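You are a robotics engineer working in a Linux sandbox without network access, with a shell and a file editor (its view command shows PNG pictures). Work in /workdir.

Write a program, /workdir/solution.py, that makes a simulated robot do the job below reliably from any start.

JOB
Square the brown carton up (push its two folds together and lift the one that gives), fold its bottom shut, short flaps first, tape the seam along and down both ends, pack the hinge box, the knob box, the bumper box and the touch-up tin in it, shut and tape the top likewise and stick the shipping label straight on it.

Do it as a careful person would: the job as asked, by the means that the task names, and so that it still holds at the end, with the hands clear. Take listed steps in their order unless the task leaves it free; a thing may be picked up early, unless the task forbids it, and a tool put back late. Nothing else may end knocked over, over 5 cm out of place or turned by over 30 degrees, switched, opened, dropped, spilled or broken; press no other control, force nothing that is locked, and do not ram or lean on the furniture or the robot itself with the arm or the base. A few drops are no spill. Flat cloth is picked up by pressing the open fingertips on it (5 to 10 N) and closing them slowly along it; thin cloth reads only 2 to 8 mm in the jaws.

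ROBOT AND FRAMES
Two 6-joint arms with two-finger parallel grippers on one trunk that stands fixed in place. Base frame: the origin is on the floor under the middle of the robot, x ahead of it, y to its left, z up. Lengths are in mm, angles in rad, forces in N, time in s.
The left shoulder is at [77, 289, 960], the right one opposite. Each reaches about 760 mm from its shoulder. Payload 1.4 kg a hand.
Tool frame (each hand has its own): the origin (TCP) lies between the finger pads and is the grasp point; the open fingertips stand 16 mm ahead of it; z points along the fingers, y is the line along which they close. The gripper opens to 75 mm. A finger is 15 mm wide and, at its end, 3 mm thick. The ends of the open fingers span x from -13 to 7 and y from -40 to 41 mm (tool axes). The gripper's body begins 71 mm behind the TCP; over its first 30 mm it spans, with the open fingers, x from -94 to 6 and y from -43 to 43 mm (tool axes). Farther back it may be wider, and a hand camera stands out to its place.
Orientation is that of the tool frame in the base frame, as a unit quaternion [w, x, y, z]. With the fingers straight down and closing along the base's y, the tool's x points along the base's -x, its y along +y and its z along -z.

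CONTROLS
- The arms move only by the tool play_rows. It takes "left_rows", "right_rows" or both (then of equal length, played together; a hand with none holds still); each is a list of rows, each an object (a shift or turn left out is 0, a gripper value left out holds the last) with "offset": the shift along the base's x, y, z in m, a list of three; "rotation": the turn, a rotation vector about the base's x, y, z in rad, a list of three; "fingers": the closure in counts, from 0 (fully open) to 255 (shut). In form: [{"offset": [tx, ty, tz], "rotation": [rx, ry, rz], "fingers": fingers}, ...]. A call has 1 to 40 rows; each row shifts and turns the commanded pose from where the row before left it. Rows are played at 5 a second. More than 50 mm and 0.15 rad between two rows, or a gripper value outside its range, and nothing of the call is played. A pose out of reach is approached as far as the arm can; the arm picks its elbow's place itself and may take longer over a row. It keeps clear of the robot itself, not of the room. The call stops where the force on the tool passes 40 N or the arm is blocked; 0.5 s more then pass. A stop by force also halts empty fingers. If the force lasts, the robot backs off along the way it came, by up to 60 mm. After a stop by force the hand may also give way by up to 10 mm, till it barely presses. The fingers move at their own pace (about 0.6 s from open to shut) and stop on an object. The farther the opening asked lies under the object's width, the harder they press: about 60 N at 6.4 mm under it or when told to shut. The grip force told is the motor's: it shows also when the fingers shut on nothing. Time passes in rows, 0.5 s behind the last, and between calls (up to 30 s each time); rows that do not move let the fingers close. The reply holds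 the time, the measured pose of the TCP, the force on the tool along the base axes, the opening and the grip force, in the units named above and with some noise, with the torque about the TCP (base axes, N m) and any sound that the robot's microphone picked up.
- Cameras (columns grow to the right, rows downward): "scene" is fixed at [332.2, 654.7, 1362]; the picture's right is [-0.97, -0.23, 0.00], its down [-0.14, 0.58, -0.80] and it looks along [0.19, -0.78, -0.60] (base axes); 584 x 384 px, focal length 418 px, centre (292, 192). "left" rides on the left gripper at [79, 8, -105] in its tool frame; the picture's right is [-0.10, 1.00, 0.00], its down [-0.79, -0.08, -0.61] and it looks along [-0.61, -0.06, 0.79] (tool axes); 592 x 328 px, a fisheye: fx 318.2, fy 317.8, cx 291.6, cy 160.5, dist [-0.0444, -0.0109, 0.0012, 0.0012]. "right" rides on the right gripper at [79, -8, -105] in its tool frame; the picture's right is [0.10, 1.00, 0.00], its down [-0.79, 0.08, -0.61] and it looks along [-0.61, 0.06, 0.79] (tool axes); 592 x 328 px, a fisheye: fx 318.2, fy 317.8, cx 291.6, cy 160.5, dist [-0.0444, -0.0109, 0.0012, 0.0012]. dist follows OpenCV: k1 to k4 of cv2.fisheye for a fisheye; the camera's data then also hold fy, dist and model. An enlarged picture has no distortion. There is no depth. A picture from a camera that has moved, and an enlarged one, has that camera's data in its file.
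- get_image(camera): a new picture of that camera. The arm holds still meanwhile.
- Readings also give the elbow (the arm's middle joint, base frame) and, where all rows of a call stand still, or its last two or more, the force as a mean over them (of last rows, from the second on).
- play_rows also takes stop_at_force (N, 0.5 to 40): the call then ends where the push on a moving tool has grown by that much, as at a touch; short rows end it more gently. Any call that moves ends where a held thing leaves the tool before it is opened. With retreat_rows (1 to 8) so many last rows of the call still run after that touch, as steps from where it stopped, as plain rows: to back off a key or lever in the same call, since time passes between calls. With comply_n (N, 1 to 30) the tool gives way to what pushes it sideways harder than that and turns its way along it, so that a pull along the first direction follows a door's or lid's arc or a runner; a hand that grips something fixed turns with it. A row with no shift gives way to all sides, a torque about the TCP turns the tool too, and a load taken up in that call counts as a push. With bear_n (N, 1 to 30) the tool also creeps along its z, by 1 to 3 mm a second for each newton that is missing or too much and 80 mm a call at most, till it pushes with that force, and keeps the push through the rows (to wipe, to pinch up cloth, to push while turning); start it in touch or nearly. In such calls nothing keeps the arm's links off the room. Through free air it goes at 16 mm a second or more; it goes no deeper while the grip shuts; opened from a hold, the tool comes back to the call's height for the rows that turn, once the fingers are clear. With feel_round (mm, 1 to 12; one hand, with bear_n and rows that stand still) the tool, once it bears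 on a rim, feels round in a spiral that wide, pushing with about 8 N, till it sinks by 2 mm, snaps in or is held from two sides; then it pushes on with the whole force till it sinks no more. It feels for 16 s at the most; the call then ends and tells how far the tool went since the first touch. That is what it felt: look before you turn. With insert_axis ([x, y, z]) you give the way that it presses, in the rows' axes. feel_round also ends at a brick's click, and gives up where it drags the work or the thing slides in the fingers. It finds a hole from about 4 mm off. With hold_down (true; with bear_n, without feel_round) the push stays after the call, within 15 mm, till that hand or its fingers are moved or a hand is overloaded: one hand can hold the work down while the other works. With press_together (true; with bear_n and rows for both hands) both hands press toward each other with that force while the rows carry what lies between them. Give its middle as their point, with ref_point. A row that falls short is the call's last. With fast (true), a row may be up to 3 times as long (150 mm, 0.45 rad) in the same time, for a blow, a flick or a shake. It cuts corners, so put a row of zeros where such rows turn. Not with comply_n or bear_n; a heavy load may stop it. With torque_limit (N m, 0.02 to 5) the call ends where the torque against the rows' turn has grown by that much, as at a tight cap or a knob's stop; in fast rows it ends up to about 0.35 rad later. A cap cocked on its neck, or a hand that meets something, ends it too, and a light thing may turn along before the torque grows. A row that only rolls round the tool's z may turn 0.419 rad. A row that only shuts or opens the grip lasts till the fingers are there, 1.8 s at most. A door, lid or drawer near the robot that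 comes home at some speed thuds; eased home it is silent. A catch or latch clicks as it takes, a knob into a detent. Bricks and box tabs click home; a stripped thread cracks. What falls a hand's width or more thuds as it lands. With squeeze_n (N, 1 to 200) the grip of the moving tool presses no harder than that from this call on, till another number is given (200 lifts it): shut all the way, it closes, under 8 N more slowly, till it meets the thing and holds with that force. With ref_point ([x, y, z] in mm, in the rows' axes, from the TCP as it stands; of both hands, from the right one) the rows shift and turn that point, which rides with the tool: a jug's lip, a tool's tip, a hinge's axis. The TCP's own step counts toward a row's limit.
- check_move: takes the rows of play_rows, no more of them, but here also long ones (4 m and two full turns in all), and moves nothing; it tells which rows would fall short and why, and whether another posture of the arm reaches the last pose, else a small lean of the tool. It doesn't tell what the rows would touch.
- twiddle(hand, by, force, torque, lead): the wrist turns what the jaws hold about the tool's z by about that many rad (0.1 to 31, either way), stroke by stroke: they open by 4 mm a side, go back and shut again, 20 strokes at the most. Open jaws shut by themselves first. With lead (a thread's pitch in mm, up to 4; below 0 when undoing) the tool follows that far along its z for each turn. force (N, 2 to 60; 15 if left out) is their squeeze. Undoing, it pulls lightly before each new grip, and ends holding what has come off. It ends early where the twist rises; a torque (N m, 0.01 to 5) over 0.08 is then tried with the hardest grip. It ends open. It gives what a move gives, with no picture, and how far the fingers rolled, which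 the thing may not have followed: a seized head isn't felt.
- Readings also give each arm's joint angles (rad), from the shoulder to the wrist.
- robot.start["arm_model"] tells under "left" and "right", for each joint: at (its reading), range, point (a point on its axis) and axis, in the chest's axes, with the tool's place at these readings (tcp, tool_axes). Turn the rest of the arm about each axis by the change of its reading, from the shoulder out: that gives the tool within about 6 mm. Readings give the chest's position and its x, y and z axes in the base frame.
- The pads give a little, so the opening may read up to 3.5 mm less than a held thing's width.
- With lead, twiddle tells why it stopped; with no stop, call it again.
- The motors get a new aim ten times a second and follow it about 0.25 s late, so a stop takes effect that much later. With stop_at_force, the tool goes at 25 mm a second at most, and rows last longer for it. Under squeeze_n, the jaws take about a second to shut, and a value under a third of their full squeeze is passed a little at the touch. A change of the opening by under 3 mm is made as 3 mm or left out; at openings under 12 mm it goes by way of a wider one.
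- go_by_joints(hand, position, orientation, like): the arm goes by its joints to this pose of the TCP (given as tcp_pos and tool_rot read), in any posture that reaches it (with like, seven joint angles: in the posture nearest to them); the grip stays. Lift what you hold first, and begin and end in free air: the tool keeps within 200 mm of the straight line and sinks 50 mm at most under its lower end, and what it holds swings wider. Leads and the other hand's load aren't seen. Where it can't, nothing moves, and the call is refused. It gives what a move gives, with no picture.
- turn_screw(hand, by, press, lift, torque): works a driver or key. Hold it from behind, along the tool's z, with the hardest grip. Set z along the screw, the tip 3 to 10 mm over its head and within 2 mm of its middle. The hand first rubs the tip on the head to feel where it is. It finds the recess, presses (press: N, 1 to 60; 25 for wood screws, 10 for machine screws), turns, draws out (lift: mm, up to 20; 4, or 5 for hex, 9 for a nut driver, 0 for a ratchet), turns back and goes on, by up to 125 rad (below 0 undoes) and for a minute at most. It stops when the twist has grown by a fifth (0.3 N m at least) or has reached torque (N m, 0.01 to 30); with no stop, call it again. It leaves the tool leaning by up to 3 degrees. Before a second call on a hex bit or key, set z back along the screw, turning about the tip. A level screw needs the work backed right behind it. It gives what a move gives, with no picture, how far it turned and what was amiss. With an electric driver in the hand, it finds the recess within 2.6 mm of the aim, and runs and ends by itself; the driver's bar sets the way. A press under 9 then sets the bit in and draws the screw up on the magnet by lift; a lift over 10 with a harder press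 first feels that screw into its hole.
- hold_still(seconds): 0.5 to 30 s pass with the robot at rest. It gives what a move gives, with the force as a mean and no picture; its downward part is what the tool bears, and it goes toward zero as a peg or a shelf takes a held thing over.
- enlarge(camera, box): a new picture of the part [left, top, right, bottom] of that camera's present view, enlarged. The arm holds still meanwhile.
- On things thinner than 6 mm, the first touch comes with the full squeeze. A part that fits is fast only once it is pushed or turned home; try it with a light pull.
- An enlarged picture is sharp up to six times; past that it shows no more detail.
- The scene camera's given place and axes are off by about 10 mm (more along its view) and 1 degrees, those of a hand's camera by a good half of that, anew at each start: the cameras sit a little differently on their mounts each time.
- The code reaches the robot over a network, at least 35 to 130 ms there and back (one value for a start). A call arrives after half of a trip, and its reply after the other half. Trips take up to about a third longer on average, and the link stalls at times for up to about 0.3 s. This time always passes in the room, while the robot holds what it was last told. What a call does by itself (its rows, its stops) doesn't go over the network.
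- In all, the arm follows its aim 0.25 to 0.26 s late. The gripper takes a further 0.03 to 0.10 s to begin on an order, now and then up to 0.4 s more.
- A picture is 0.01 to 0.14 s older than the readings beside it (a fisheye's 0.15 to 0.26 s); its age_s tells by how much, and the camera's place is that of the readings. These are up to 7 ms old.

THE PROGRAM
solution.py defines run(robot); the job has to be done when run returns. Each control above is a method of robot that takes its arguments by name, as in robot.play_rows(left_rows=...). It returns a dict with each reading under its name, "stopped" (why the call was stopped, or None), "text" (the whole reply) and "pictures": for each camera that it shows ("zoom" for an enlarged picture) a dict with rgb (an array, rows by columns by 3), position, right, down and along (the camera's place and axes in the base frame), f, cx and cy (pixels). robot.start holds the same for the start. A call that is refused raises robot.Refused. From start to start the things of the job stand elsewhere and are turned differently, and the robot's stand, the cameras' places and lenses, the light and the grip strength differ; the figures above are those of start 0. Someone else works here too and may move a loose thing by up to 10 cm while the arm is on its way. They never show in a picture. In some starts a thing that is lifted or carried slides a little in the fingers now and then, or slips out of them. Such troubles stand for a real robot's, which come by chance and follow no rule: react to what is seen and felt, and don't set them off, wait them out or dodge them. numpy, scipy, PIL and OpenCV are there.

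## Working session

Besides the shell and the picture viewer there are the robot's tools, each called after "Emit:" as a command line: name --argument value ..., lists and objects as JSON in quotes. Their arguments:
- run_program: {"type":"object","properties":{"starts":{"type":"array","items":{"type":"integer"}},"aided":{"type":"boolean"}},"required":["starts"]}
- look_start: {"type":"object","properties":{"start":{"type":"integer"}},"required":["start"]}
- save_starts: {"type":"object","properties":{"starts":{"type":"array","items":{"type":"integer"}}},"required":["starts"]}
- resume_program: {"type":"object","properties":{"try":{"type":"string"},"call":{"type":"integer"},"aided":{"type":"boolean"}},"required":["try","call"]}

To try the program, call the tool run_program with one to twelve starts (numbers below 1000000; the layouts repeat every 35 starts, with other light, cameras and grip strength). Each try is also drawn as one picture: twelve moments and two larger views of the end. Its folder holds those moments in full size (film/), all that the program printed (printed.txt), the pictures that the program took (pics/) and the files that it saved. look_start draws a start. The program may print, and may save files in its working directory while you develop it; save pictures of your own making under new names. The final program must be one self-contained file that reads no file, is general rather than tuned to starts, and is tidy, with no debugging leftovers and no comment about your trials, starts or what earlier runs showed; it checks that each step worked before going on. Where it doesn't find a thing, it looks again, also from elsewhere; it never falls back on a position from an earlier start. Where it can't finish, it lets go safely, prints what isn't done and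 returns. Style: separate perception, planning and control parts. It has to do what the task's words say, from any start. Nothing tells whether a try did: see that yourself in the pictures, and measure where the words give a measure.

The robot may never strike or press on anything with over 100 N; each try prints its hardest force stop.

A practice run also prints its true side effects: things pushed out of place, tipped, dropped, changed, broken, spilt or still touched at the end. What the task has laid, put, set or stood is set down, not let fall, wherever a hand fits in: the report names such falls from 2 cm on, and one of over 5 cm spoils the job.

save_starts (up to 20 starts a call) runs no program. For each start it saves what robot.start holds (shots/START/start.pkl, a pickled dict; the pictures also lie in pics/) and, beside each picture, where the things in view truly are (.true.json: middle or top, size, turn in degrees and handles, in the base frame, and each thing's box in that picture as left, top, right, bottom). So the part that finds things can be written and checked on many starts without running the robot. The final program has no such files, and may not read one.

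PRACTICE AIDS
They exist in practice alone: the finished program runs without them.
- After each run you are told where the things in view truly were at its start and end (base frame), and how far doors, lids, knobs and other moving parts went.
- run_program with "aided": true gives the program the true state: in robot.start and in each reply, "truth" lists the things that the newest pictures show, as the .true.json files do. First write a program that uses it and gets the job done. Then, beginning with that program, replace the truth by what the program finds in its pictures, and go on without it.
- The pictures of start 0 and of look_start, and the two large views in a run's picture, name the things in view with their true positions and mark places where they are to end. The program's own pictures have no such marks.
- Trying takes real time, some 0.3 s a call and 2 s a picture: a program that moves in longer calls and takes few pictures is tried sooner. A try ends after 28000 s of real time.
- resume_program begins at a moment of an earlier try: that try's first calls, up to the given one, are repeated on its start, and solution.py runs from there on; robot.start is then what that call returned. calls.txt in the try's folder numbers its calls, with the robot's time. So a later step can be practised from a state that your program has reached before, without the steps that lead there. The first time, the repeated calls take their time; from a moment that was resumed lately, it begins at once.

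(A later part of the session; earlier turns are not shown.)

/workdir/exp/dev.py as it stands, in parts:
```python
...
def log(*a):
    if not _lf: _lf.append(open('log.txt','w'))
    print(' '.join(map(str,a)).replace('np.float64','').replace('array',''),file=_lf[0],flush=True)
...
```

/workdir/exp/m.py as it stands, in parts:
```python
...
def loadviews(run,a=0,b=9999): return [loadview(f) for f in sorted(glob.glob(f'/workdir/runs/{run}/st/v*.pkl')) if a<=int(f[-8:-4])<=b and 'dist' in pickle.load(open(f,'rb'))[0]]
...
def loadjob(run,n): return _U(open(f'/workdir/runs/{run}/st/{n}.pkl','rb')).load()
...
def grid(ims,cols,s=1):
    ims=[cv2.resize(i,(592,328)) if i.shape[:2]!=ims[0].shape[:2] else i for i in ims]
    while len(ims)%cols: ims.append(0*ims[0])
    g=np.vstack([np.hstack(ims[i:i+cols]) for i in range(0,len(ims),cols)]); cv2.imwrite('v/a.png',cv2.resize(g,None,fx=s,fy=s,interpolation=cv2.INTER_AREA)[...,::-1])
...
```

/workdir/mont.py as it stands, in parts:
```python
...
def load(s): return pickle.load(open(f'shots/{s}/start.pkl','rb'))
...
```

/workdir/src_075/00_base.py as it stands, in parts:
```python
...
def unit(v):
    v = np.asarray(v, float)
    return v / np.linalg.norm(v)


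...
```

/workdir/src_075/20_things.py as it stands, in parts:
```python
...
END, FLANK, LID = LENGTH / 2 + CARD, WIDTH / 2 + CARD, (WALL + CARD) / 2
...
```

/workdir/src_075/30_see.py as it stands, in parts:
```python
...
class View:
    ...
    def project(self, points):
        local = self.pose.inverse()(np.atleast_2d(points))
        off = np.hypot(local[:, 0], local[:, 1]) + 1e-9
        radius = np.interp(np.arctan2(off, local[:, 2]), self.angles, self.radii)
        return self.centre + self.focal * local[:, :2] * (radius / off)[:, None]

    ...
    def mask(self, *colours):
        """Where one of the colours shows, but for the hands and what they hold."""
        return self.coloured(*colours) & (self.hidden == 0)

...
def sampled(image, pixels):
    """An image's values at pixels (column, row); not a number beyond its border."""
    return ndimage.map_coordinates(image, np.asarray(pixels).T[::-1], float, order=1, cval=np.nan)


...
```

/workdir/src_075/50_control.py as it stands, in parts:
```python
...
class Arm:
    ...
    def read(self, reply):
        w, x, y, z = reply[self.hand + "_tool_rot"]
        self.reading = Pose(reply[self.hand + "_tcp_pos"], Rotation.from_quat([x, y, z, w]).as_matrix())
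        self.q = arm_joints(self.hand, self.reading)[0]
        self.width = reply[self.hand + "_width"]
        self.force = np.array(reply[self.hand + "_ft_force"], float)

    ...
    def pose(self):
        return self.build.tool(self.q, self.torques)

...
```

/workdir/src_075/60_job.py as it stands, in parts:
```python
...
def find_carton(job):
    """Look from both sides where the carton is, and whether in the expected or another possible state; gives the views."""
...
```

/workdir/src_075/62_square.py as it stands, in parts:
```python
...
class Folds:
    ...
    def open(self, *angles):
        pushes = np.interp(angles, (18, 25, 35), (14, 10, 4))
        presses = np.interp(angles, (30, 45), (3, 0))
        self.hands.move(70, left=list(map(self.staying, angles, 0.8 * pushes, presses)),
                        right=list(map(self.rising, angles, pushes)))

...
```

```bash
cd /workdir; ls runs | grep 074; ls runs/074_start98/st | head -5; ls runs/074_start98/st | grep -v '^v' | sort -n | tr '\n' ' '; for r in runs/074_*; do echo $r; grep -h 'FAIL' $r/printed.txt | cut -c1-170; done; cat mk; cat exp/all.py; cat dry.py; sed -n 1,12p src/20_things.py; grep -n -A22 '^COLOURS\|def mask\|def coloured' src/30_see.py | head -80
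```

```text
074_start101
074_start70
074_start71
074_start72
074_start85
074_start88
074_start91
074_start94
074_start95
074_start96
074_start98
074_start99
1.pkl
10.pkl
100.pkl
102.pkl
103.pkl
1.pkl 2.pkl 4.pkl 5.pkl 7.pkl 8.pkl 10.pkl 11.pkl 13.pkl 14.pkl 16.pkl 17.pkl 19.pkl 20.pkl 22.pkl 23.pkl 25.pkl 26.pkl 28.pkl 29.pkl 31.pkl 32.pkl 34.pkl 35.pkl 37.pkl 38.pkl 40.pkl 41.pkl 43.pkl 44.pkl 46.pkl 47.pkl 49.pkl 50.pkl 52.pkl 53.pkl 55.pkl 56.pkl 58.pkl 59.pkl 61.pkl 62.pkl 64.pkl 65.pkl 67.pkl 68.pkl 70.pkl 71.pkl 72.pkl 74.pkl 75.pkl 77.pkl 78.pkl 79.pkl 80.pkl 82.pkl 83.pkl 84.pkl 85.pkl 86.pkl 87.pkl 88.pkl 90.pkl 91.pkl 92.pkl 93.pkl 94.pkl 96.pkl 97.pkl 99.pkl 100.pkl 102.pkl 103.pkl 104.pkl 105.pkl 107.pkl 108.pkl 109.pkl 110.pkl 111.pkl 112.pkl 113.pkl 115.pkl 116.pkl 117.pkl 118.pkl 119.pkl 121.pkl 122.pkl 123.pkl 125.pkl 127.pkl 128.pkl 129.pkl 130.pkl 132.pkl 133.pkl 135.pkl 136.pkl 137.pkl 139.pkl 140.pkl 142.pkl 143.pkl 144.pkl 146.pkl 147.pkl 148.pkl 149.pkl 150.pkl 151.pkl 152.pkl 153.pkl 154.pkl 156.pkl 157.pkl 159.pkl 160.pkl 161.pkl 162.pkl 164.pkl 165.pkl 167.pkl 168.pkl 169.pkl 170.pkl 172.pkl 173.pkl 174.pkl 175.pkl 176.pkl 177.pkl 178.pkl 180.pkl 181.pkl 182.pkl 183.pkl 184.pkl 185.pkl 187.pkl 188.pkl 189.pkl 191.pkl 193.pkl 194.pkl 196.pkl 197.pkl 198.pkl 199.pkl 200.pkl 201.pkl 202.pkl 203.pkl 204.pkl 205.pkl 206.pkl 207.pkl 208.pkl 209.pkl 210.pkl 211.pkl 212.pkl 213.pkl 215.pkl 216.pkl 218.pkl 219.pkl 221.pkl 222.pkl 223.pkl 225.pkl 227.pkl 228.pkl 230.pkl 231.pkl 232.pkl 233.pkl 234.pkl 236.pkl 238.pkl 239.pkl 241.pkl 242.pkl 243.pkl 245.pkl 247.pkl 249.pkl 250.pkl 251.pkl 253.pkl 254.pkl 256.pkl 257.pkl 259.pkl 260.pkl 261.pkl 263.pkl 265.pkl 266.pkl 268.pkl 269.pkl 270.pkl 271.pkl 272.pkl 273.pkl 274.pkl 276.pkl 277.pkl 279.pkl 280.pkl 281.pkl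 283.pkl 285.pkl 287.pkl 288.pkl 289.pkl 291.pkl 292.pkl 294.pkl 295.pkl 297.pkl 298.pkl 299.pkl 301.pkl 303.pkl 304.pkl 306.pkl 307.pkl 308.pkl 309.pkl 310.pkl 312.pkl 313.pkl 315.pkl 316.pkl 318.pkl 320.pkl 321.pkl 323.pkl 324.pkl 325.pkl 326.pkl 328.pkl 329.pkl 331.pkl 332.pkl 334.pkl 336.pkl 337.pkl 338.pkl 339.pkl 341.pkl 343.pkl 344.pkl 345.pkl 346.pkl 347.pkl 348.pkl 349.pkl 350.pkl 351.pkl 352.pkl 353.pkl 355.pkl 356.pkl 358.pkl 359.pkl 361.pkl 363.pkl 364.pkl 366.pkl 367.pkl 368.pkl 369.pkl 371.pkl 372.pkl 374.pkl 375.pkl 377.pkl 379.pkl 380.pkl 381.pkl 383.pkl 384.pkl 386.pkl 387.pkl 388.pkl 389.pkl 390.pkl 391.pkl 392.pkl 393.pkl 394.pkl 395.pkl 396.pkl 397.pkl 398.pkl 399.pkl 400.pkl 401.pkl 402.pkl 403.pkl 404.pkl 405.pkl 406.pkl 407.pkl 408.pkl 409.pkl 410.pkl 411.pkl 412.pkl 413.pkl 414.pkl 415.pkl 416.pkl 417.pkl 418.pkl 419.pkl 420.pkl 421.pkl 422.pkl 423.pkl 424.pkl 425.pkl 426.pkl 428.pkl 430.pkl 431.pkl 433.pkl 434.pkl 435.pkl 436.pkl 438.pkl 440.pkl 441.pkl 443.pkl 444.pkl 445.pkl 446.pkl 447.pkl 448.pkl 450.pkl 451.pkl 453.pkl 454.pkl 455.pkl 457.pkl 459.pkl 460.pkl 462.pkl 463.pkl 464.pkl 465.pkl 466.pkl 468.pkl 469.pkl 471.pkl 472.pkl 473.pkl 475.pkl 477.pkl 478.pkl 480.pkl 481.pkl 482.pkl 483.pkl 484.pkl 485.pkl 487.pkl 488.pkl 490.pkl 491.pkl 492.pkl 494.pkl 496.pkl 497.pkl 499.pkl 500.pkl 501.pkl 502.pkl 503.pkl 504.pkl 506.pkl 507.pkl 509.pkl 510.pkl 511.pkl 513.pkl 515.pkl 516.pkl 518.pkl 519.pkl 520.pkl 521.pkl 522.pkl 523.pkl 525.pkl 526.pkl 528.pkl 529.pkl 530.pkl 532.pkl 533.pkl 535.pkl 536.pkl 537.pkl 538.pkl 540.pkl 541.pkl 542.pkl 543.pkl 544.pkl 545.pkl 546.pkl 548.pkl 550.pkl 551.pkl 552.pkl 553.pkl 554.pkl 555.pkl 556.pkl 558.pkl 559.pkl 560.pkl 561.pkl 563.pkl 564.pkl 566.pkl 567.pkl 569.pkl 570.pkl 571.pkl 572.pkl 574.pkl 575.pkl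 576.pkl 577.pkl 578.pkl 579.pkl 580.pkl 582.pkl 583.pkl 584.pkl 586.pkl 587.pkl 588.pkl 589.pkl 590.pkl 591.pkl 592.pkl 594.pkl 595.pkl 596.pkl 597.pkl 598.pkl 599.pkl 601.pkl 602.pkl 604.pkl 605.pkl 607.pkl 608.pkl 609.pkl 610.pkl 612.pkl 613.pkl 614.pkl 615.pkl 616.pkl 617.pkl 619.pkl 620.pkl 621.pkl 622.pkl 624.pkl 625.pkl 626.pkl 627.pkl 628.pkl 629.pkl 630.pkl 631.pkl 633.pkl 634.pkl 636.pkl 637.pkl 639.pkl 640.pkl 641.pkl 642.pkl 644.pkl 645.pkl 646.pkl 647.pkl 649.pkl 651.pkl 652.pkl 653.pkl 654.pkl 655.pkl 656.pkl 657.pkl 658.pkl 660.pkl 661.pkl 663.pkl 664.pkl 666.pkl 667.pkl 668.pkl 670.pkl 672.pkl 674.pkl 675.pkl 676.pkl 677.pkl 679.pkl 680.pkl 682.pkl 683.pkl 685.pkl 686.pkl 687.pkl 689.pkl 691.pkl 692.pkl 694.pkl 695.pkl 696.pkl 697.pkl 698.pkl 699.pkl 701.pkl 702.pkl 704.pkl 705.pkl 706.pkl 708.pkl 710.pkl 712.pkl 713.pkl 715.pkl 716.pkl 718.pkl 719.pkl 721.pkl 722.pkl 723.pkl 725.pkl 727.pkl 728.pkl 730.pkl 731.pkl 732.pkl 733.pkl 734.pkl 735.pkl 737.pkl 738.pkl 740.pkl 741.pkl 742.pkl 744.pkl 745.pkl 747.pkl 748.pkl 749.pkl 751.pkl 752.pkl 754.pkl 755.pkl 757.pkl 759.pkl 760.pkl 761.pkl 762.pkl 764.pkl 766.pkl 767.pkl 768.pkl 769.pkl 770.pkl 771.pkl 772.pkl 773.pkl 774.pkl 775.pkl 776.pkl 778.pkl 779.pkl 781.pkl 782.pkl 783.pkl 785.pkl 786.pkl 788.pkl 789.pkl 790.pkl 791.pkl 793.pkl 794.pkl 796.pkl 797.pkl 799.pkl 801.pkl 802.pkl 803.pkl 804.pkl 806.pkl 807.pkl 809.pkl 810.pkl 811.pkl 812.pkl 813.pkl 814.pkl 815.pkl 816.pkl 817.pkl 818.pkl 819.pkl 820.pkl 821.pkl 822.pkl 823.pkl 824.pkl 825.pkl 826.pkl 827.pkl 828.pkl 829.pkl 830.pkl 831.pkl 832.pkl 833.pkl 834.pkl 835.pkl 836.pkl 837.pkl 838.pkl 839.pkl 840.pkl 841.pkl 842.pkl 843.pkl 844.pkl 845.pkl 846.pkl 847.pkl 849.pkl 850.pkl 852.pkl 853.pkl 855.pkl 856.pkl 858.pkl 859.pkl 860.pkl 862.pkl 863.pkl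 864.pkl 865.pkl 866.pkl 867.pkl 868.pkl 869.pkl 870.pkl 872.pkl 873.pkl 874.pkl 876.pkl 877.pkl 879.pkl 880.pkl 882.pkl 883.pkl 884.pkl 885.pkl 887.pkl 888.pkl 889.pkl 890.pkl 891.pkl 892.pkl 893.pkl 895.pkl 896.pkl 898.pkl 900.pkl 901.pkl 902.pkl 903.pkl 904.pkl 905.pkl 906.pkl 907.pkl 908.pkl 909.pkl 910.pkl 911.pkl 912.pkl 913.pkl 915.pkl 916.pkl runs/074_start101
runs/074_start70
runs/074_start71
runs/074_start72
runs/074_start85
runs/074_start88
runs/074_start91
runs/074_start94
runs/074_start95
runs/074_start96
runs/074_start98
runs/074_start99
#!/bin/bash
# mk expfile [try call]: build a development solution.py
cd /workdir
{ cat src/[0-8]*.py; if [ -n "$2" ]; then echo "RESUME=('$2',$3)"; else echo "RESUME=None"; fi; cat exp/dev.py exp/$1.py; } > solution.py
python3 -m py_compile solution.py && { [ -n "$NODRY" ] || ./dry.py 2>&1 | tail -22; }
def main(robot,job,H):
    steps(job)
#!/usr/bin/env python3
"""Kinematic dry run of solution.py against a fake robot: dry.py [layout]"""
import os,sys,pickle,runpy,re,glob,shutil,json,time
os.environ['OMP_NUM_THREADS']=os.environ['OPENBLAS_NUM_THREADS']='1'
import numpy as np
from scipy.spatial.transform import Rotation as Ro
K=int(sys.argv[1]) if sys.argv[1:] else 8; D=f'/tmp/dry{K}'
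shutil.rmtree(D,ignore_errors=True); os.makedirs(D); os.chdir(D)
G=runpy.run_path(os.environ.get('SOL','/workdir/solution.py')); G=G['run'].__globals__; S=G['_S']; globals().update({k:v for k,v in G.items() if not k.startswith('__')})
def truths(k): return {t['name']:t for f in glob.glob(f'/workdir/shots/{k}/pics/*.true.json') for t in json.load(open(f))['things']}
def flat_truth(T):
    t=T.get('brown carton inside') 
    if t: return np.r_[vec(*t['top'][:2])+45*vec(-sind(t['yaw']),cosd(t['yaw'])),t['yaw']]
    t=T['brown carton left wall']; yaw=np.degrees(np.arctan2(-t['axis'][1],-t['axis'][0]))-90
    return np.r_[vec(*t['centre'][:2])+35*vec(cosd(yaw),sind(yaw)),yaw]
OFF={'orange':(0,0),'green':(50,58),'red':(110,0),'yellow':(170,58)}
BLK={2:(320,-508),8:(320,-558),12:(270,-508),15:(320,-558),20:(320,-508),26:(270,-608),29:(270,-608),34:(320,-558)}
GUN={4:(466,502,5),8:(444,402,5),12:(394,452,5),14:(544,352,5),17:(567,451,12),20:(468,454,12),22:(609,521,7),24:(510,574,6),26:(378,322,1),28:(688,427,5),29:(386,358,3),30:(398,342,5)}
def survey(job):
    k=K; T=truths(k); b=[np.array(T[c+' profile block']['centre'][:2])-o for c,o in OFF.items() if c+' profile block' in T]; b=b[0] if b else vec(*BLK[k])
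    for h in SIDE: a=job.hands[h]; a.q=vec(*REST[h]); a.reading=arm_chain(h,a.q)[0]; a.restart()
    job.edge=b[0]-95; job.left_edge=b[1]+1075; l=T['shipping label']; job.things['label']=Pose(l['centre'],rz(l['yaw']+90))
    foot=standing(*{**pickle.load(open('/workdir/exp/leaf.pkl','rb')),26:(590,104,2),29:(642,-16,0),22:(822,216,-2),17:(766,192,-2)}[k],TABLE)
    job.fixed=[(foot @ Pose(R=ry(LEAFLET_LEAN)) @ Pose(np.multiply(LEAFLET, (0.5, 0, 0.5))), LEAFLET),(Pose((b[0]+110,b[1]+58,740)),(210,26,90)),(Pose((b[0]+130,b[1]-187,740)),(360,400,90))]
    for n in GOODS: job.things[n]=Pose(T[n]['centre'],rz(T[n]['yaw']))
    job.carton=lying_carton(*flat_truth(T)); job.things['tape gun']=standing(*GUN.get(k,(b[0]+134,b[1]+960,5)),769)
    job.places,job.reserved=work_places(job.edge,job.things['tape gun'].p,foot.p)
G['STEPS'][0]=(survey,)
G['refine']=lambda views,look,pose:(pose,1); G['fit_carton']=lambda views,c:(c,1)
def search(job,hand,name): job.look_at(hand,job.things[name].p,(200-job.things[name].p[0]/2,0,310)); return job.things[name]
G['search']=search
exec(open('/workdir/exp/drystub.py').read())
class Fake:
    class Refused(Exception): pass
    def __init__(s):
        s.start=pickle.load(open(f'/workdir/shots/{K}/start.pkl','rb')); s.start['text']=''; s.start['stopped']=None; s.rows=0
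    def __getattr__(s,k):
        def f(**kw):
            r=dict(s.start); s.rows+=max(len(kw.get('left_rows',[])),len(kw.get('right_rows',[])))
            for h,a in S['job'].hands.arms.items():
                q=a.build.joints(a.aim.pose)[0]; p=arm_chain(h,q-a.build.twist(weight_torques(h,q)))[0]
                r[h+'_tcp_pos']=p.p; r[h+'_tool_rot']=np.roll(Ro.from_matrix(p.R).as_quat(),1); r[h+'_width']=a.width if a.aim.fingers is None else a.aim.fingers
                if kw.get('squeeze_n')==35 and h=='right' or a.load[1]: r[h+'_width']=a.opening-21.5 if h=='right' else 21
                if h=="right" and a.opening==30 and a.width<1 and a.aim.fingers is None: r[h+"_width"]=0
                if kw.get('squeeze_n')==200 and h=='left' and a.aim.fingers==0 and a.opening==65: r[h+'_width']=21
            return r
        return f
G['DRY']=True; bad={}
def note(kind,v):
    k=(S['job'].step+1,STEPS[S['job'].step][0].__name__[:9]); d=bad.setdefault(k,{}); d[kind]=min(round(float(v),2 if abs(v)<3 else None),d.get(kind,99))
def j(self,pose):
    q,m=self.build.joints(pose)
    if m<0.04: note('TIGHT'+self.hand[0],m); log('TIGHT',self.hand,round(m,2),q*100,pose.p)
    return q
Arm.joints_for=j
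cf=Arm.command_for
def c(self,aim,*a):
    r=cf(self,aim,*a); job=S['job']; H=job.hands; c.n+=1
    if c.n%3: return r
    sp={h:placed(a.build.seat,arm_spheres(h,a.build.joints(a.aim.pose)[0],a.width if a.aim.fingers is None else a.aim.fingers,a.held)) for h,a in H.arms.items()}
    g=arm_gap(*sp.values())
    if g<8: note('GAP',g)
    if body_gap(r)<0: note('BODY',body_gap(r))
    s=sp[self.hand]; s=s[np.linalg.norm(s[:,:3]-aim.pose.p,axis=1)>30]
    for n,b in [('leaflet',job.fixed[:1]),('clutter',job.fixed[1:])]+[(n,bulk(n,p)) for n,p in job.things.items()]:
        g=box_gaps(s,b).min()
        if g<(-6 if aim.pose.gap(b[0][0])[0]<70 else 1): note('HIT'+self.hand[0]+' '+n[:5],g)
    return r
c.n=0; Arm.command_for=c
_t=G['tuned']
def t(hands,paths,scenes,*size):
    p=_t(hands,paths,scenes,*size); e=min(eases(hands,paths(p),scenes(p)))
    if e<0.25 and not(-0.07<e<0 and 'fold' in STEPS[S['job'].step][0].__name__): note('EASE',e)
    return p
G['tuned']=t
f=Fake(); G['run'](f)
print(*[l.strip()[:110] for l in open('log.txt') if l.startswith('FAIL')][:3],K,'done',S['job'].step,'rows',f.rows,'calls',S['robot'].n,'cpu %.0f'%time.process_time(),' | '.join(f"{k[0]} {k[1]}: "+' '.join(f'{a} {b}' for a,b in d.items()) for k,d in bad.items()))
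# ----------------------------------------------------------------------------
# Models of the things
# ----------------------------------------------------------------------------

TABLE = 740.0
LENGTH, WIDTH, WALL, FLAP, CARD = 240.0, 170.0, 101.4, 86.0, 3.7
SLOT = 3.5
FLAT = 2.1
FAR, LEFT, NEAR, RIGHT = range(4)
END, FLANK, LID = LENGTH / 2 + CARD, WIDTH / 2 + CARD, (WALL + CARD) / 2
ON_FLAPS, ON_WALL, ON_BOTTOM = TABLE + WALL / 2 + FLAP, TABLE + FLANK, TABLE + LID
FLOOR = TABLE + 2 * CARD
7:COLOURS = {"card": (55, 14, 0.19, 0.62, 0, 9), "tape": (58, 14, 0.58, 9, 0, 9), "red": (10, 20, 0.45, 9, 0, 9),
8-           "blue": (-125, 25, 0.17, 9, 0, 9), "green": (132, 22, 0.14, 9, 0, 9), "yellow": (78, 10, 0.28, 9, 0, 9),
9-           "gaudy": (0, 181, 0.35, 9, 0, 9), "plain": (0, 181, 0, 0.13, 0.62, 9), "grey": (0, 181, 0, 0.13, 0.3, 9),
10-           "table": (0, 181, 0, 0.13, 0.62, 1.25), "white": (0, 181, 0, 0.13, 1.3, 9), "dark": (0, 181, 0, 0.4, 0, 0.62)}
11-
12-
13-class View:
14-    """One picture of a hand's camera, with its lens and its place."""
15-
16-    def __init__(self, picture, camera):
17-        self.camera, self.rgb = camera, picture["rgb"]
18-        self.pose = Pose(picture["position"], Rotation.from_matrix(
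19-            np.column_stack([picture["right"], picture["down"], picture["along"]])).as_matrix())
20-        self.focal = vec(picture["f"], picture.get("fy", picture["f"]))
21-        self.centre = vec(picture["cx"], picture["cy"])
22-        self.angles = np.linspace(0, 1.3, 400)
23-        self.radii = self.angles * np.polyval([*picture["dist"][::-1], 1], self.angles ** 2)
24-        self.colour = cv2.GaussianBlur(self.rgb.astype(np.float32), (0, 0), 0.7) + 4
25-        tint, green = -np.diff(np.log(self.colour), axis=2), self.colour[..., 1]
26-        pixels = self.project([(x, y, TABLE) for x in range(340, 700, 12) for y in range(-520, 480, 12)])
27-        sample = np.column_stack([sampled(image, pixels) for image in (tint[..., 0], tint[..., 1], green)])
28-        grey = sample[(np.linalg.norm(sample[:, :2] - (0.02, 0.08), axis=1) < 0.19) & (np.abs(sample[:, 2] - 150) < 75)]
29-        grey = np.median(grey, axis=0) if len(grey) > 20 else vec(0.02, 0.1, 125)
--
71:    def coloured(self, *colours):
72-        """Where the picture has one of the colours."""
73-        found = [(np.abs(wrap(self.hue - hue)) < spread) & (self.depth >= pale) & (self.depth < deep)
74-                 & (self.light > dark) & (self.light < light)
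75-                 for hue, spread, pale, deep, dark, light in map(COLOURS.get, colours)]
76-        return np.any(found, axis=0)
77-
78:    def mask(self, *colours):
79-        """Where one of the colours shows, but for the hands and what they hold."""
80-        return self.coloured(*colours) & (self.hidden == 0)
81-
82-    def blots(self, colours):
83-        """The blots of some colours; but for those of card, they are filled out over any print."""
84-        if "card" in colours:
85-            return cv2.morphologyEx(self.mask(*colours).astype(np.uint8), cv2.MORPH_OPEN, np.ones((3, 3)))
86-        filled = np.zeros_like(self.hidden)
87-        for colour in colours:
88-            mask = cv2.morphologyEx(self.mask(colour).astype(np.uint8), cv2.MORPH_CLOSE, np.ones((3, 3)))
89-            for contour in cv2.findContours(mask, cv2.RETR_EXTERNAL, cv2.CHAIN_APPROX_NONE)[0]:
90-                if len(contour) > 20:
91-                    cv2.fillConvexPoly(filled, cv2.convexHull(contour), 1)
92-        return filled
93-
94-    def patch(self, colours, solids, reach):
95-        """The blots that lie mostly within some mm of the solids."""
96-        mask = self.blots(colours)
97-        count, labels = cv2.connectedComponents(mask)
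98-        rows, columns = (index[::7] for index in np.nonzero(mask))
99-        near = ray_gaps(self.pose.p, self.rays(np.column_stack([columns, rows])) @ self.pose.R.T, solids) < reach
100-        return (np.bincount(labels[rows, columns], near - 0.5, count) > 0)[labels]
```

```bash
cd /workdir; cat exp/drystub.py; cat dryall release; ls exp | tr '\n' ' '; cat exp/dev.py 2>/dev/null | head -70
```

```text
G['bare_share']=lambda v,c:0
G['shows_inside']=lambda *a:True
G['refine']=lambda views,look,pose:(None if look is LOOKS['label'] and S['job'].hands.right.aim.pose.p[2]>pose.p[2]+120 and not S['job'].labelled else pose,1)
Hands.listen=lambda s:'rip'
G['roll_shift']=lambda a,b:0
G['tape_share']=lambda a,b:1
#!/bin/bash
cd /workdir; { cat src/[0-8]*.py; echo "RESUME=None"; cat exp/dev.py exp/all.py; } > /tmp/sol_dry.py
echo ${@:-$(seq 0 34)} | SOL=/tmp/sol_dry.py xargs -n1 -P${P:-2} nice sh -c './dry.py $0 2>&1 | tail -3 | grep -E "done|Failure|Error" | tr "\n" " " | sed "s/$/\n/"' > /tmp/dryall.txt
#!/usr/bin/env python3
"""Build the final, self-contained solution.py from src."""
import glob,re,py_compile
s=''.join(open(f).read() for f in sorted(glob.glob('/workdir/src/[0-8]*.py')))
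s=re.sub(r'(?m)^ +(log|probe)\(.*\n','',s).rstrip()+'\n'
open('/workdir/solution.py','w').write(s); py_compile.compile('/workdir/solution.py',doraise=True)
print(len(s.splitlines()),'lines; longest',max(map(len,s.splitlines())))
all.py b57.py b57b.py c1.py c10.py c11.py c12.py c13.py c14.py c15.py c16.py c17.py c18.py c19.py c2.py c3.py c4.py c5.py c6.py c7.py c8.py c9.py dev.py dg.py drystub.py e1.py e10.py e11.py e12.py e13.py e14.py e15.py e16.py e17.py e18.py e19.py e2.py e20.py e21.py e22.py e23.py e24.py e25.py e26.py e27.py e28.py e29.py e3.py e30.py e31.py e32.py e33.py e34.py e35.py e36.py e37.py e38.py e39.py e3b.py e3c.py e4.py e40.py e41.py e5.py e5b.py e6.py e7.py e8.py e9.py edge.py ends.py far.py fc.py fr.py free.py g1.py g2.py gt.py h1.py je.py keys.py kin.py lay.py lay2.py leaf.pkl lib0.py m.py names.py p1.py p10.py p11.py p12.py p13.py p14.py p2.py p3.py p4.py p5.py p57.py p6.py p7.py p8.py p9.py plan.py rr.py rr2.py s1.py s2.py s3.py s4.py s5.py s6.py s7.py s8.py s9.py sh.py sl.py st.py stub.py t.py t2.py tb.py tp.py tr.py 

# ---- development harness
import pickle, time, json, os, traceback
np.set_printoptions(linewidth=250,suppress=True,precision=1)
DRY=False; CAP=[1100]
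STEPS=sum(STAGES.values(),[])
class Proxy:
    def __init__(s,robot,n0=0): s._r=robot; s.n=s.n0=n0; s.start=robot.start; s.Refused=robot.Refused; s.last=robot.start; s.T={}; s._t(robot.start)
    def _t(s,r):
        s.now={t['name'].replace('brown carton ',''):t for t in r.get('truth',[])}; s.T.update(s.now)
    def __getattr__(s,k):
        f=getattr(s._r,k)
        def g(**kw):
            assert s.n-s.n0<CAP[0],'too many calls'
            r=f(**kw); s.n+=1; s._t(r)
            if 'time_s' in r: s.last=r
            if r['stopped']: log('  STOP',s.n,r['stopped'],[(a.command.p,r.get(h+'_tcp_pos')) for h,a in _S['job'].hands.arms.items()])
            for l in r['text'].split('\n'):
                if l and k=='play_rows' and not l.startswith(('time_s','left_','right_','chest','left joints','right joints','stops so','stopped')): log('  TEXT',s.n,l)
            if k!='play_rows' and r.get('pictures'): s.pic=r['pictures']
            return r
        return g
_lf=[]; _S={}
def log(*a):
    if not _lf: _lf.append(open('log.txt','w'))
    print(' '.join(map(str,a)).replace('np.float64','').replace('array',''),file=_lf[0],flush=True)
def abbr(n): return ''.join(w[0] for w in n.split()).upper()
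def tline(T):
    c=T.get('brown carton')
    return ' '.join(f"{abbr(n)}={t['now']:.0f}" for n,t in sorted(T.items(),key=lambda x:x[0].split()[::-1]) if 'now' in t)+(f" C={c['centre']} yaw {c['yaw']} tilt {c['tilt']}" if c else '')
def probe(tag=''): log(f"  T#{_S['robot'].n}",tag,tline(_S['robot'].now))
TL=probe
class _P(pickle.Pickler):
    def persistent_id(s,o): return 'robot' if type(o) is Proxy else None
class _U(pickle.Unpickler):
    def persistent_load(s,i): return _S['robot']
    def find_class(s,m,n): return globals()[n] if n in globals() and not m.startswith(('numpy','scipy')) else super().find_class(m,n)
def save(tag=None):
    r=_S['robot']
    if not DRY:
        with open(f'st/{r.n}.pkl','wb') as f: _P(f).dump((_S['job'],r.T))
    if tag: log(f"== {tag} at call {r.n} t{r.last['time_s']} cpu {time.process_time():.0f} real {time.time()-_S['t0']:.0f}")
_play=Hands.play
def play(self,aims,options):
    ok=_play(self,aims,options); r=self.robot
    for h in aims:
        a=self[h]; log(f"#{r.n} t{r.last['time_s']} {h[0]} aim",a.aim.pose(a.contact),'err',a.pose(a.contact)-a.aim.pose(a.contact),np.degrees(turn_vector(a.pose.R@a.aim.pose.R.T)),'P',a.push,'w',a.width,'g',round(a.command.gap(a.reading)[0]))
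    save(); return ok
Hands.play=play
_look=Job.look
def look(self,*a,**k):
    if DRY: return None
    v=_look(self,*a,**k); r=self.robot; p=dict(r.pic[v.camera]); p['rgb']=cv2.imencode('.png',p['rgb'])[1]
    pickle.dump((p,v.camera,v.pose.p,v.pose.R,v.posture,cv2.imencode('.png',v.hidden)[1],r.now),open(f'st/v{r.n:04d}.pkl','wb')); v.n=r.n; save(); return v
Job.look=look
def snap(cam='scene',tag=''):
    robot=_S['robot']; r=robot.get_image(camera=cam)
    cv2.imwrite(f'st/{robot.n:04d}_{cam}_{tag}.jpg',r['pictures'][cam]['rgb'][...,::-1]); return robot.now
def setup(robot):
    import sys,types
    if __name__ not in sys.modules or not hasattr(sys.modules[__name__],'Arm'):
        m=sys.modules.setdefault(__name__,types.ModuleType(__name__)); m.__dict__.update({k:v for k,v in globals().items() if isinstance(v,type)})
    os.makedirs('st',exist_ok=True); _S['t0']=time.time()
    robot=_S['robot']=Proxy(robot,RESUME[1] if RESUME else 0); job=Job(robot); job.step=0
    if RESUME:
        n=RESUME[1]
        while not os.path.exists(f'/workdir/runs/{RESUME[0]}/st/{n}.pkl'): n-=1; assert n>0
        old,T=_U(open(f'/workdir/runs/{RESUME[0]}/st/{n}.pkl','rb')).load(); robot.T={**T,**robot.T}
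        for o,w in [(old,job),(old.hands,job.hands)]+[(old.hands[h],job.hands[h]) for h in SIDE]:
```

```bash
cd /workdir; sed -n '71,$p' exp/dev.py; for r in runs/074_*; do echo $r $(grep -h 'FAIL' $r/log.txt | grep -i 'gun\|tape' | cut -c1-130 | tr '\n' '|'); done; cat > exp/wl.py <<'E'
exec(open('/workdir/exp/m.py').read())
import re
for run in sorted(glob.glob('runs/074_*')):
    L=open(run+'/log.txt').read(); run=run[5:]
    m=re.findall(r'== \S* ?find_carton.*? at call (\d+)',L)
    if not m: continue
    n=int(m[-1]); job,T=loadjob(run,n); out=[]
    for v in loadviews(run,n-8,n):
        for side in (1,-1):
            c=job.carton.pose; d=unit(v.pose.p-c((side*END,0,0))); cs=d@c.R[:,0]*side
            if cs<0.1: continue
            r=[]
            for zs in (np.linspace(-LID+10,-LID+30,6),np.linspace(LID-10,LID-30,6)):
                P=c(np.array(list(itertools.product([side*END],(-8,0,8),zs)))); px=v.project(P)
                r+=[(sampled(v.mask('tape'),px)>.5).mean(),(sampled(v.mask('tape','card'),px)>.5).mean(),np.nanmedian(sampled(v.depth,px))]
            out.append(f'{v.camera[0]} cos {cs:.2f} {np.round(r,2)}')
    print(run,*out)
E
python3 exp/wl.py
```

```text
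            for k,v in w.__dict__.items(): o.__dict__.setdefault(k,v)
        job=old
    _S['job']=job
    return robot,job
def steps(job,until=99):
    while job.step<min(until,len(STEPS)):
        step,*a=STEPS[job.step]
        if not attempt(job,step,*a): log('GAVE UP'); let_go(job); return
        job.step+=1; probe(); save(f'{job.step} {step.__name__} {a or ""}')
def run(robot):
    robot,job=setup(robot)
    try: main(robot,job,job.hands)
    except Exception: log('ERROR',traceback.format_exc()[-900:]); DRY and print(traceback.format_exc()[-700:])
runs/074_start101
runs/074_start70
runs/074_start71
runs/074_start72 FAIL the tape gun has slid in the fingers 3 ['tape_seam', 'check_gun']|
runs/074_start85
runs/074_start88 FAIL the tape gun has slid in the fingers 3 ['tape_seam', 'check_gun']|FAIL the tape gun has slid in the fingers 3 ['tape_seam', 'check_gun']|FAIL the tape gun has slid in the fingers 3 ['tape_seam', 'check_gun']|
runs/074_start91
runs/074_start94
runs/074_start95 FAIL the tape gun has slid in the fingers 3 ['tape_seam', 'check_gun']|FAIL the tape gun has slid in the fingers 3 ['tape_seam', 'check_gun']|FAIL the tape gun has been moved 4 ['tape_seam', 'take_gun', 'approach']|FAIL the tape gun has slid in the fingers 3 ['tape_seam', 'check_gun']|
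runs/074_start96 FAIL the tape does not hold the flaps shut 2 ['tape_seam']|FAIL the carton has been moved 4 ['tape_seam', 'hold_flaps_shut', 'close_in']|FAIL the carton has been moved 4 ['tape_seam', 'hold_flaps_shut', 'close_in']|
runs/074_start98 FAIL the tape gun has slid in the fingers 3 ['tape_seam', 'check_gun']|FAIL the tape gun has slid in the fingers 3 ['tape_seam', 'check_gun']|
runs/074_start99 FAIL the strip of tape is not whole 2 ['tape_seam']|FAIL the strip of tape is not whole 2 ['tape_seam']|FAIL the strip of tape is not whole 2 ['tape_seam']|
074_start101 l cos 0.40 [1.   1.   0.78 0.   1.   0.38] r cos 0.21 [0.67 1.   0.63 0.   1.   0.4 ]
074_start70 l cos 0.40 [1.   1.   0.79 0.   1.   0.38] r cos 0.23 [0.44 1.   0.55 0.   1.   0.42]
074_start71 l cos 0.40 [1.   1.   0.8  0.   1.   0.37] r cos 0.24 [0.06 1.   0.53 0.   1.   0.4 ]
074_start72 l cos 0.39 [0.5  1.   0.6  0.   1.   0.36] r cos 0.21 [0.61 1.   0.59 0.   1.   0.41]
074_start85 l cos 0.39 [0.94 1.   0.76 0.   1.   0.37] r cos 0.22 [1.   1.   0.68 0.   1.   0.4 ]
074_start88 l cos 0.39 [0.72 1.   0.78 0.   1.   0.37] r cos 0.22 [0.89 1.   0.62 0.   1.   0.4 ]
074_start91 l cos 0.40 [0.39 1.   0.49 0.   1.   0.36] r cos 0.24 [0.11 1.   0.55 0.   1.   0.41]
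074_start94 l cos 0.39 [0.89 1.   0.76 0.   1.   0.38] r cos 0.23 [0.33 1.   0.57 0.   1.   0.39]
074_start95 l cos 0.41 [1.   1.   0.73 0.   1.   0.35] r cos 0.23 [0.72 1.   0.62 0.   1.   0.39]
074_start96 l cos 0.40 [0.44 0.44 0.77 0.   1.   0.37] r cos 0.23 [ 0.  0. nan  0.  0. nan]
074_start98 l cos 0.40 [0.67 1.   0.66 0.   1.   0.37] r cos 0.22 [0.5  1.   0.57 0.   1.   0.4 ]
074_start99 l cos 0.40 [0.22 0.22 0.71 0.   0.94 0.35] r cos 0.22 [0.   0.    nan 0.   0.06 0.42]/workdir/exp/wl.py:15: RuntimeWarning: All-NaN slice encountered
  r+=[(sampled(v.mask('tape'),px)>.5).mean(),(sampled(v.mask('tape','card'),px)>.5).mean(),np.nanmedian(sampled(v.depth,px))]
```

```bash
cd /workdir; cat > exp/wl2.py <<'E'
exec(open('/workdir/exp/m.py').read())
import re
ims=[]
for run in sorted(glob.glob('runs/074_*')):
    L=open(run+'/log.txt').read(); run=run[5:]
    m=re.findall(r'== \S* ?find_carton.*? at call (\d+)',L)
    n=int(m[-1]); job,T=loadjob(run,n); out=[]; c=job.carton.pose; vs=loadviews(run,n-8,n+10)
    for side in (1,-1):
        cs=[unit(v.pose.p-c((side*END,0,0)))@c.R[:,0]*side for v in vs]
        for i in np.argsort(cs)[-2:]:
            v=vs[i]; z,y=np.mgrid[70:-70:-1,-85:85]; P=c(np.column_stack([0*y.ravel()+side*END,y.ravel(),z.ravel()])); px=v.project(P).astype(np.float32)
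            im=cv2.remap(v.rgb,px[:,0].reshape(z.shape),px[:,1].reshape(z.shape),cv2.INTER_LINEAR); im=(255*(im/255)**.7).astype(np.uint8)
            cv2.putText(im,f'{run[9:]} {v.camera[0]} {cs[i]:.2f}',(2,12),0,.4,(0,0,255)); ims.append(im)
grid(ims,8)
E
python3 exp/wl2.py
```

```text
(no output)
```

View /workdir/v/a.png

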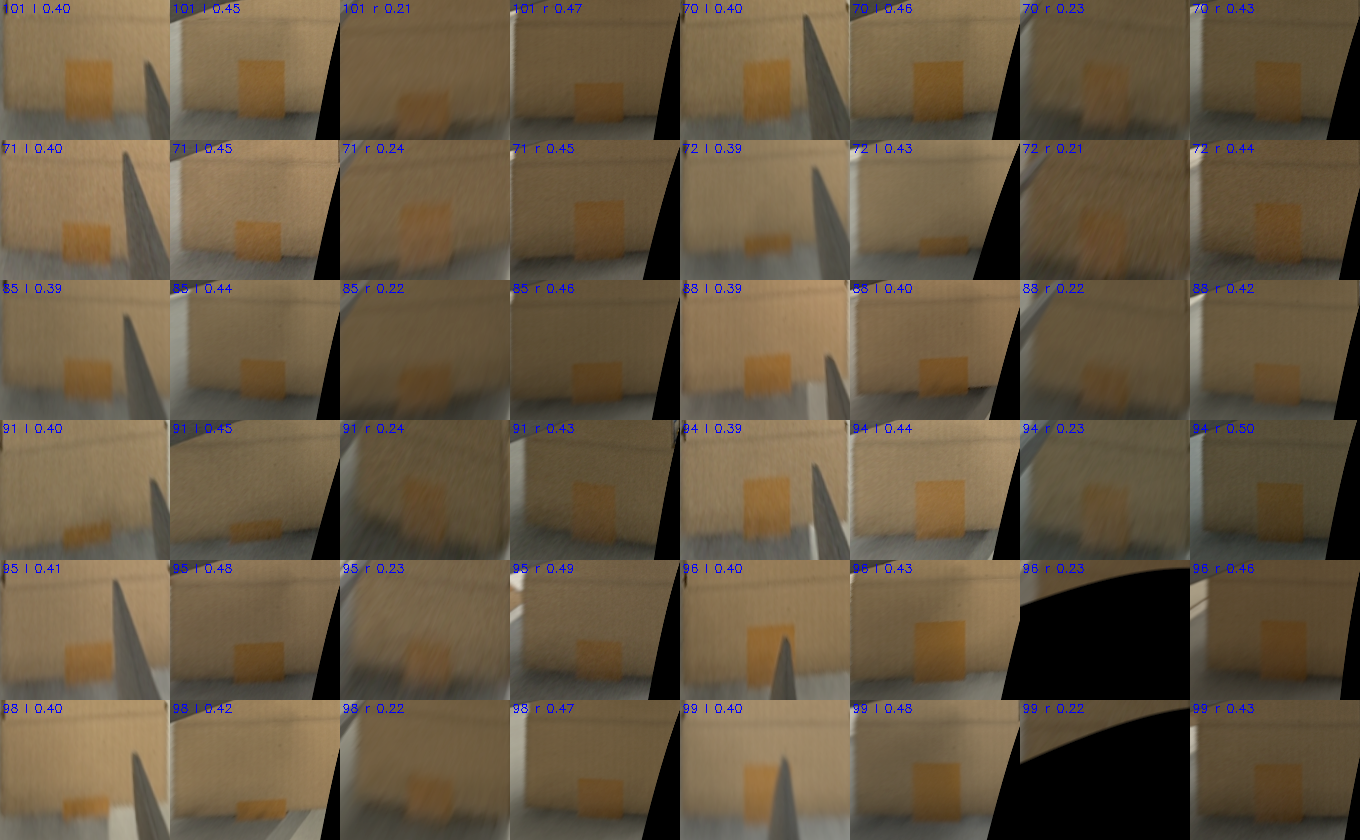

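```bash
cd /workdir; cat > exp/keys2.py <<'E'
import sys,glob,cv2,json,numpy as np
out=[]
for run in sys.argv[1:]:
    fs=sorted(glob.glob(f'runs/{run}/pics/*.png'),key=lambda f:int(f.split('/')[-1].split('_')[0]))
    J=[json.load(open(f[:-4]+'.json')) for f in fs]
    ref=[json.load(open(f'runs/075_start114/pics/{n}.json')) for n in ('711_left','713_right')]
    def d(j,r): return np.linalg.norm(np.subtract(j['position'],r['position']))/200+sum(np.linalg.norm(np.subtract(j[k],r[k])) for k in ('along','right'))
    i=min(range(len(fs)//2,len(fs)-1),key=lambda i:d(J[i],ref[0])+d(J[i+1],ref[1]))
    for k in (i,i+1):
        im=cv2.imread(fs[k]); o=im[0:200,280:480] if k==i else im[0:200,110:310]; o=(255*(cv2.resize(o,(175,175))/255)**.6).astype(np.uint8)
        cv2.putText(o,run[9:]+' '+fs[k].split('/')[-1][:-4],(2,12),0,.45,(255,0,0)); out.append(o)
while len(out)%8: out.append(0*out[0])
cv2.imwrite('v/a.png',np.vstack([np.hstack(out[i:i+8]) for i in range(0,len(out),8)]))
E
python3 exp/keys2.py $(ls runs | grep 075_); for s in 72 91 98 94; do echo "--- $s"; grep -E '^  R |heard' runs/074_start$s/log.txt | awk '/^  R \[ *1[0-9][0-9]/{f=1} f{print; n++} n>21{exit}' | cut -c1-110; done; grep -n 'FAR_PUSH\b.*=' runs/074_start72/solution.py | head -2
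```

```text
--- 72
  R [111.  -0.  12.] [110.4  -3.9  10.8] [-0.1  0.3 -7. ] [17, 75]
  R [139.7   0.   -2. ] [145.9  -3.7  -6.1] [-0.1 -0.2  0.7] [20, 75]
  R [137.7   0.   -4. ] [139.1  -0.5  -2.1] [-3.5 -2.3 -3. ] [12, 75]
  R [137.7   0.   -7.5] [139.8  -1.2  -4.4] [-3.1 -2.  -2.3] [11, 75]
  R [137.7   0.  -11. ] [139.2  -0.8  -8.4] [-2.2 -0.8 -0.1] [23, 75]
  TEXT 389 heard: rip
  R [137.7   0.  -11. ] [138.9   0.1  -7.8] [-6.9 -1.9 -0.8] [31, 67]
  R [137.7   0.  -28.6] [132.1   2.3 -28.3] [-6.2 -1.2  0.6] [32, 68]
  R [137.7   0.  -35.9] [131.9   2.4 -34.2] [-6.3 -1.2  0.3] [32, 68]
  R [137.7   0.  -40.3] [131.6   2.3 -39.1] [-6.2 -1.1  0.4] [32, 68]
  R [137.7   0.  -43.8] [131.9   2.1 -42.6] [-6.3 -1.1  0.4] [32, 68]
  R [137.7   0.  -43.8] [130.4   0.8 -43.1] [-1.3 -0.7  0.1] [7, 75]
  R [137.7   0.  -72. ] [130.3   1.1 -71.9] [-1.3 -0.8  0.4] [7, 75]
  R [143.7  -0.  -72. ] [138.8  -7.4 -54.9] [-4.7  1.5 -3.5] [25, 69]
  R [179.7  -0.  -61. ] [188.   -3.3 -58.3] [-0.4 -0.8  0.3] [14, 77]
  TEXT 400 heard: snap
  R [-142.7    0.   -43. ] [-137.1    8.7  -52.2] [0.  1.2 1.8] [46, 80]
  TEXT 741 heard: rip
  R [-135.7    0.   -34. ] [-133.9   -7.5  -25.2] [  7.1 -10.  -12.2] [40, 92]
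  TEXT 742 heard: rip
  R [-135.7   -0.   -27.4] [-133.7   -7.2  -18.2] [  7.1 -10.7 -12.7] [40, 92]
  R [-135.7    0.   -23.9] [-133.4   -6.4  -16.6] [  7.1  -9.6 -11.6] [41, 92]
--- 91
  R [111.   0.  12.] [114.1   5.3  10.8] [-0.3 -1.1 -7.1] [21, 73]
  R [139.7  -0.   -2. ] [147.    5.8  -5.8] [-0.7 -0.8  0.6] [17, 73]
  R [137.7   0.   -4. ] [138.3   9.4  -9.4] [-3.1 -2.5 -1.5] [15, 73]
  TEXT 478 heard: rip
  R [137.7  -0.   -4. ] [135.5   9.9  -7.9] [-7.  -2.4 -1.5] [29, 63]
  R [137.7  -0.  -21.6] [131.3  11.3 -26.5] [-5.9 -1.2  1. ] [31, 63]
  R [137.7   0.  -29.8] [131.3  10.9 -32.1] [-6.1 -1.2  0.6] [31, 63]
  R [137.7   0.  -35.3] [131.1  10.7 -37.7] [-6.1 -1.1  0.6] [31, 63]
  R [137.7   0.  -38.8] [130.8  10.5 -41.7] [-6.  -1.   0.6] [31, 63]
  R [137.7   0.  -38.8] [129.1  10.5 -43.6] [-1.2 -0.9  1. ] [6, 70]
  R [137.7   0.  -72. ] [129.   10.3 -72.4] [-1.5 -1.1  0.6] [7, 70]
  R [143.7   0.  -72. ] [139.9   0.8 -58.2] [-4.6  1.1 -3.3] [26, 65]
  R [179.7  -0.  -61. ] [187.3   3.4 -59.9] [-0.6 -0.8 -0.3] [12, 73]
  TEXT 489 heard: snap
  R [-142.7   -0.   -43. ] [-141.2   13.9  -58.4] [-0.4  2.   3.2] [53, 80]
  TEXT 845 heard: rip
  R [-135.7    0.   -34. ] [-132.4   -7.9  -22.8] [  7.6 -14.4 -12.9] [45, 91]
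  R [-135.7    0.   -28.6] [-132.3   -9.1  -19.3] [  7.2 -10.2  -9.4] [46, 91]
  TEXT 847 heard: rip
  R [-135.7   -0.   -24.9] [-132.1   -8.2  -13.1] [  7.7 -15.6 -13.5] [44, 91]
  R [-135.7    0.   -24.9] [-137.6   -9.   -13.8] [ 1.5 -5.2 -5.1] [28, 78]
  R [-133.7   -0.    12. ] [-134.4   -6.7   23.8] [  1.6 -15.1 -12.8] [27, 79]
--- 98
  R [111.   0.  12.] [111.4  -7.9   8.1] [ 0.6  0.9 -6. ] [15, 67]
  R [139.7   0.   -2. ] [144.2  -9.3  -0.1] [-0.1  0.5  0.5] [21, 67]
  R [137.7   0.   -4. ] [133.2  -5.2   1.3] [-2.5 -1.1 -3.5] [14, 67]
  R [137.7   0.   -9.2] [134.   -5.9  -0.2] [-2.3 -0.8 -3.2] [10, 67]
  R [137.7   0.  -13.6] [134.2  -6.6  -0.4] [-1.7  0.2 -1.3] [21, 67]
  R [137.7   0.  -17.9] [136.8  -8.3  -2.5] [-2.   0.3 -1.8] [10, 67]
  R [137.7   0.  -21.4] [138.7  -7.4 -16.4] [-1.8  0.2 -0.6] [11, 67]
  TEXT 411 heard: rip
  R [137.7   0.  -21.4] [134.1  -3.3 -20.4] [-4.4 -0.2  1.5] [34, 58]
  R [137.7   0.  -32.7] [130.6  -1.4 -29.6] [-4.2 -0.6  1.5] [33, 58]
  R [137.7   0.  -39.4] [130.5  -1.9 -35.2] [-4.1 -0.5  1.4] [33, 58]
  R [137.7   0.  -43.3] [130.6  -2.  -38.9] [-4.  -0.5  1.6] [33, 58]
  R [137.7   0.  -46.8] [131.   -2.  -43.7] [-3.9 -0.6  1.8] [34, 58]
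  R [137.7   0.  -46.8] [128.9  -3.2 -43.9] [-0.9 -0.2  0.1] [8, 65]
  R [137.7   0.  -72. ] [128.4  -3.1 -67. ] [-1.  -0.2 -0.2] [7, 65]
  TEXT 418 heard: snap
  R [143.7   0.  -72. ] [136.1 -10.5 -56. ] [-4.   1.8 -4.2] [27, 61]
  R [179.7   0.  -61. ] [184.9  -6.4 -55.9] [-0.1  0.1 -0.2] [18, 68]
  R [-142.7   -0.   -43. ] [-140.8    0.9  -50.1] [-2.3 15.8 15.7] [31, 78]
  TEXT 812 heard: rip
  R [-135.7   -0.   -34. ] [-132.7   -2.7  -30.8] [ 5.9 -1.6 -3.3] [49, 89]
  R [-135.7   -0.   -24.6] [-132.7   -2.7  -21.7] [ 5.8 -1.3 -3.1] [50, 89]
--- 94
  R [111.   0.  12.] [116.2   2.1  11.1] [ 0.5  0.5 -7. ] [19, 78]
  R [139.7  -0.   -2. ] [151.3   3.1   0.7] [-0.8 -0.1  0.2] [12, 78]
  R [137.7   0.   -4. ] [135.6   7.2 -11.9] [-2.1 -1.3 -1.2] [21, 79]
  TEXT 410 heard: rip
  R [137.7   0.   -4. ] [134.5   8.2  -9.7] [-6.3 -1.3 -1.8] [31, 68]
  R [137.7   0.  -20.7] [131.5   9.4 -17.7] [-5.6 -1.4 -0.8] [28, 68]
  TEXT 412 heard: rip
  R [137.7   0.  -33.3] [132.3   8.7 -28.4] [-5.4 -0.6  0.2] [32, 68]
  R [137.7   0.  -40.6] [132.    8.6 -36.6] [-5.4 -0.5  0.1] [31, 68]
  TEXT 414 heard: rip
  R [137.7   0.  -44.1] [132.    8.8 -39.6] [-5.4 -0.6  0.2] [32, 68]
  R [137.7   0.  -47.6] [132.    8.6 -43.1] [-5.4 -0.6  0.2] [32, 68]
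  R [137.7   0.  -47.6] [130.   8. -47.] [-0.7 -0.1  0.6] [5, 77]
  R [137.7   0.  -72. ] [130.9   7.6 -68.6] [-0.9 -0.3  0.4] [7, 77]
  R [143.7  -0.  -72. ] [139.1   1.2 -56. ] [-4.   1.2 -3.8] [24, 71]
  R [179.7  -0.  -61. ] [190.3   3.1 -57.8] [-0.4  0.   0.1] [14, 80]
  TEXT 422 heard: snap
  R [-142.7    0.   -43. ] [-137.6   12.1  -56.6] [-0.9  2.8  3.9] [47, 83]
  TEXT 760 heard: rip
  R [-135.7   -0.   -34. ] [-129.9   -7.8  -22.1] [ 6.5 -5.9 -6.3] [46, 95]
  TEXT 761 heard: rip
  R [-135.7    0.   -29. ] [-130.1   -5.9  -17.5] [ 6.9 -7.8 -7.9] [47, 95]
```

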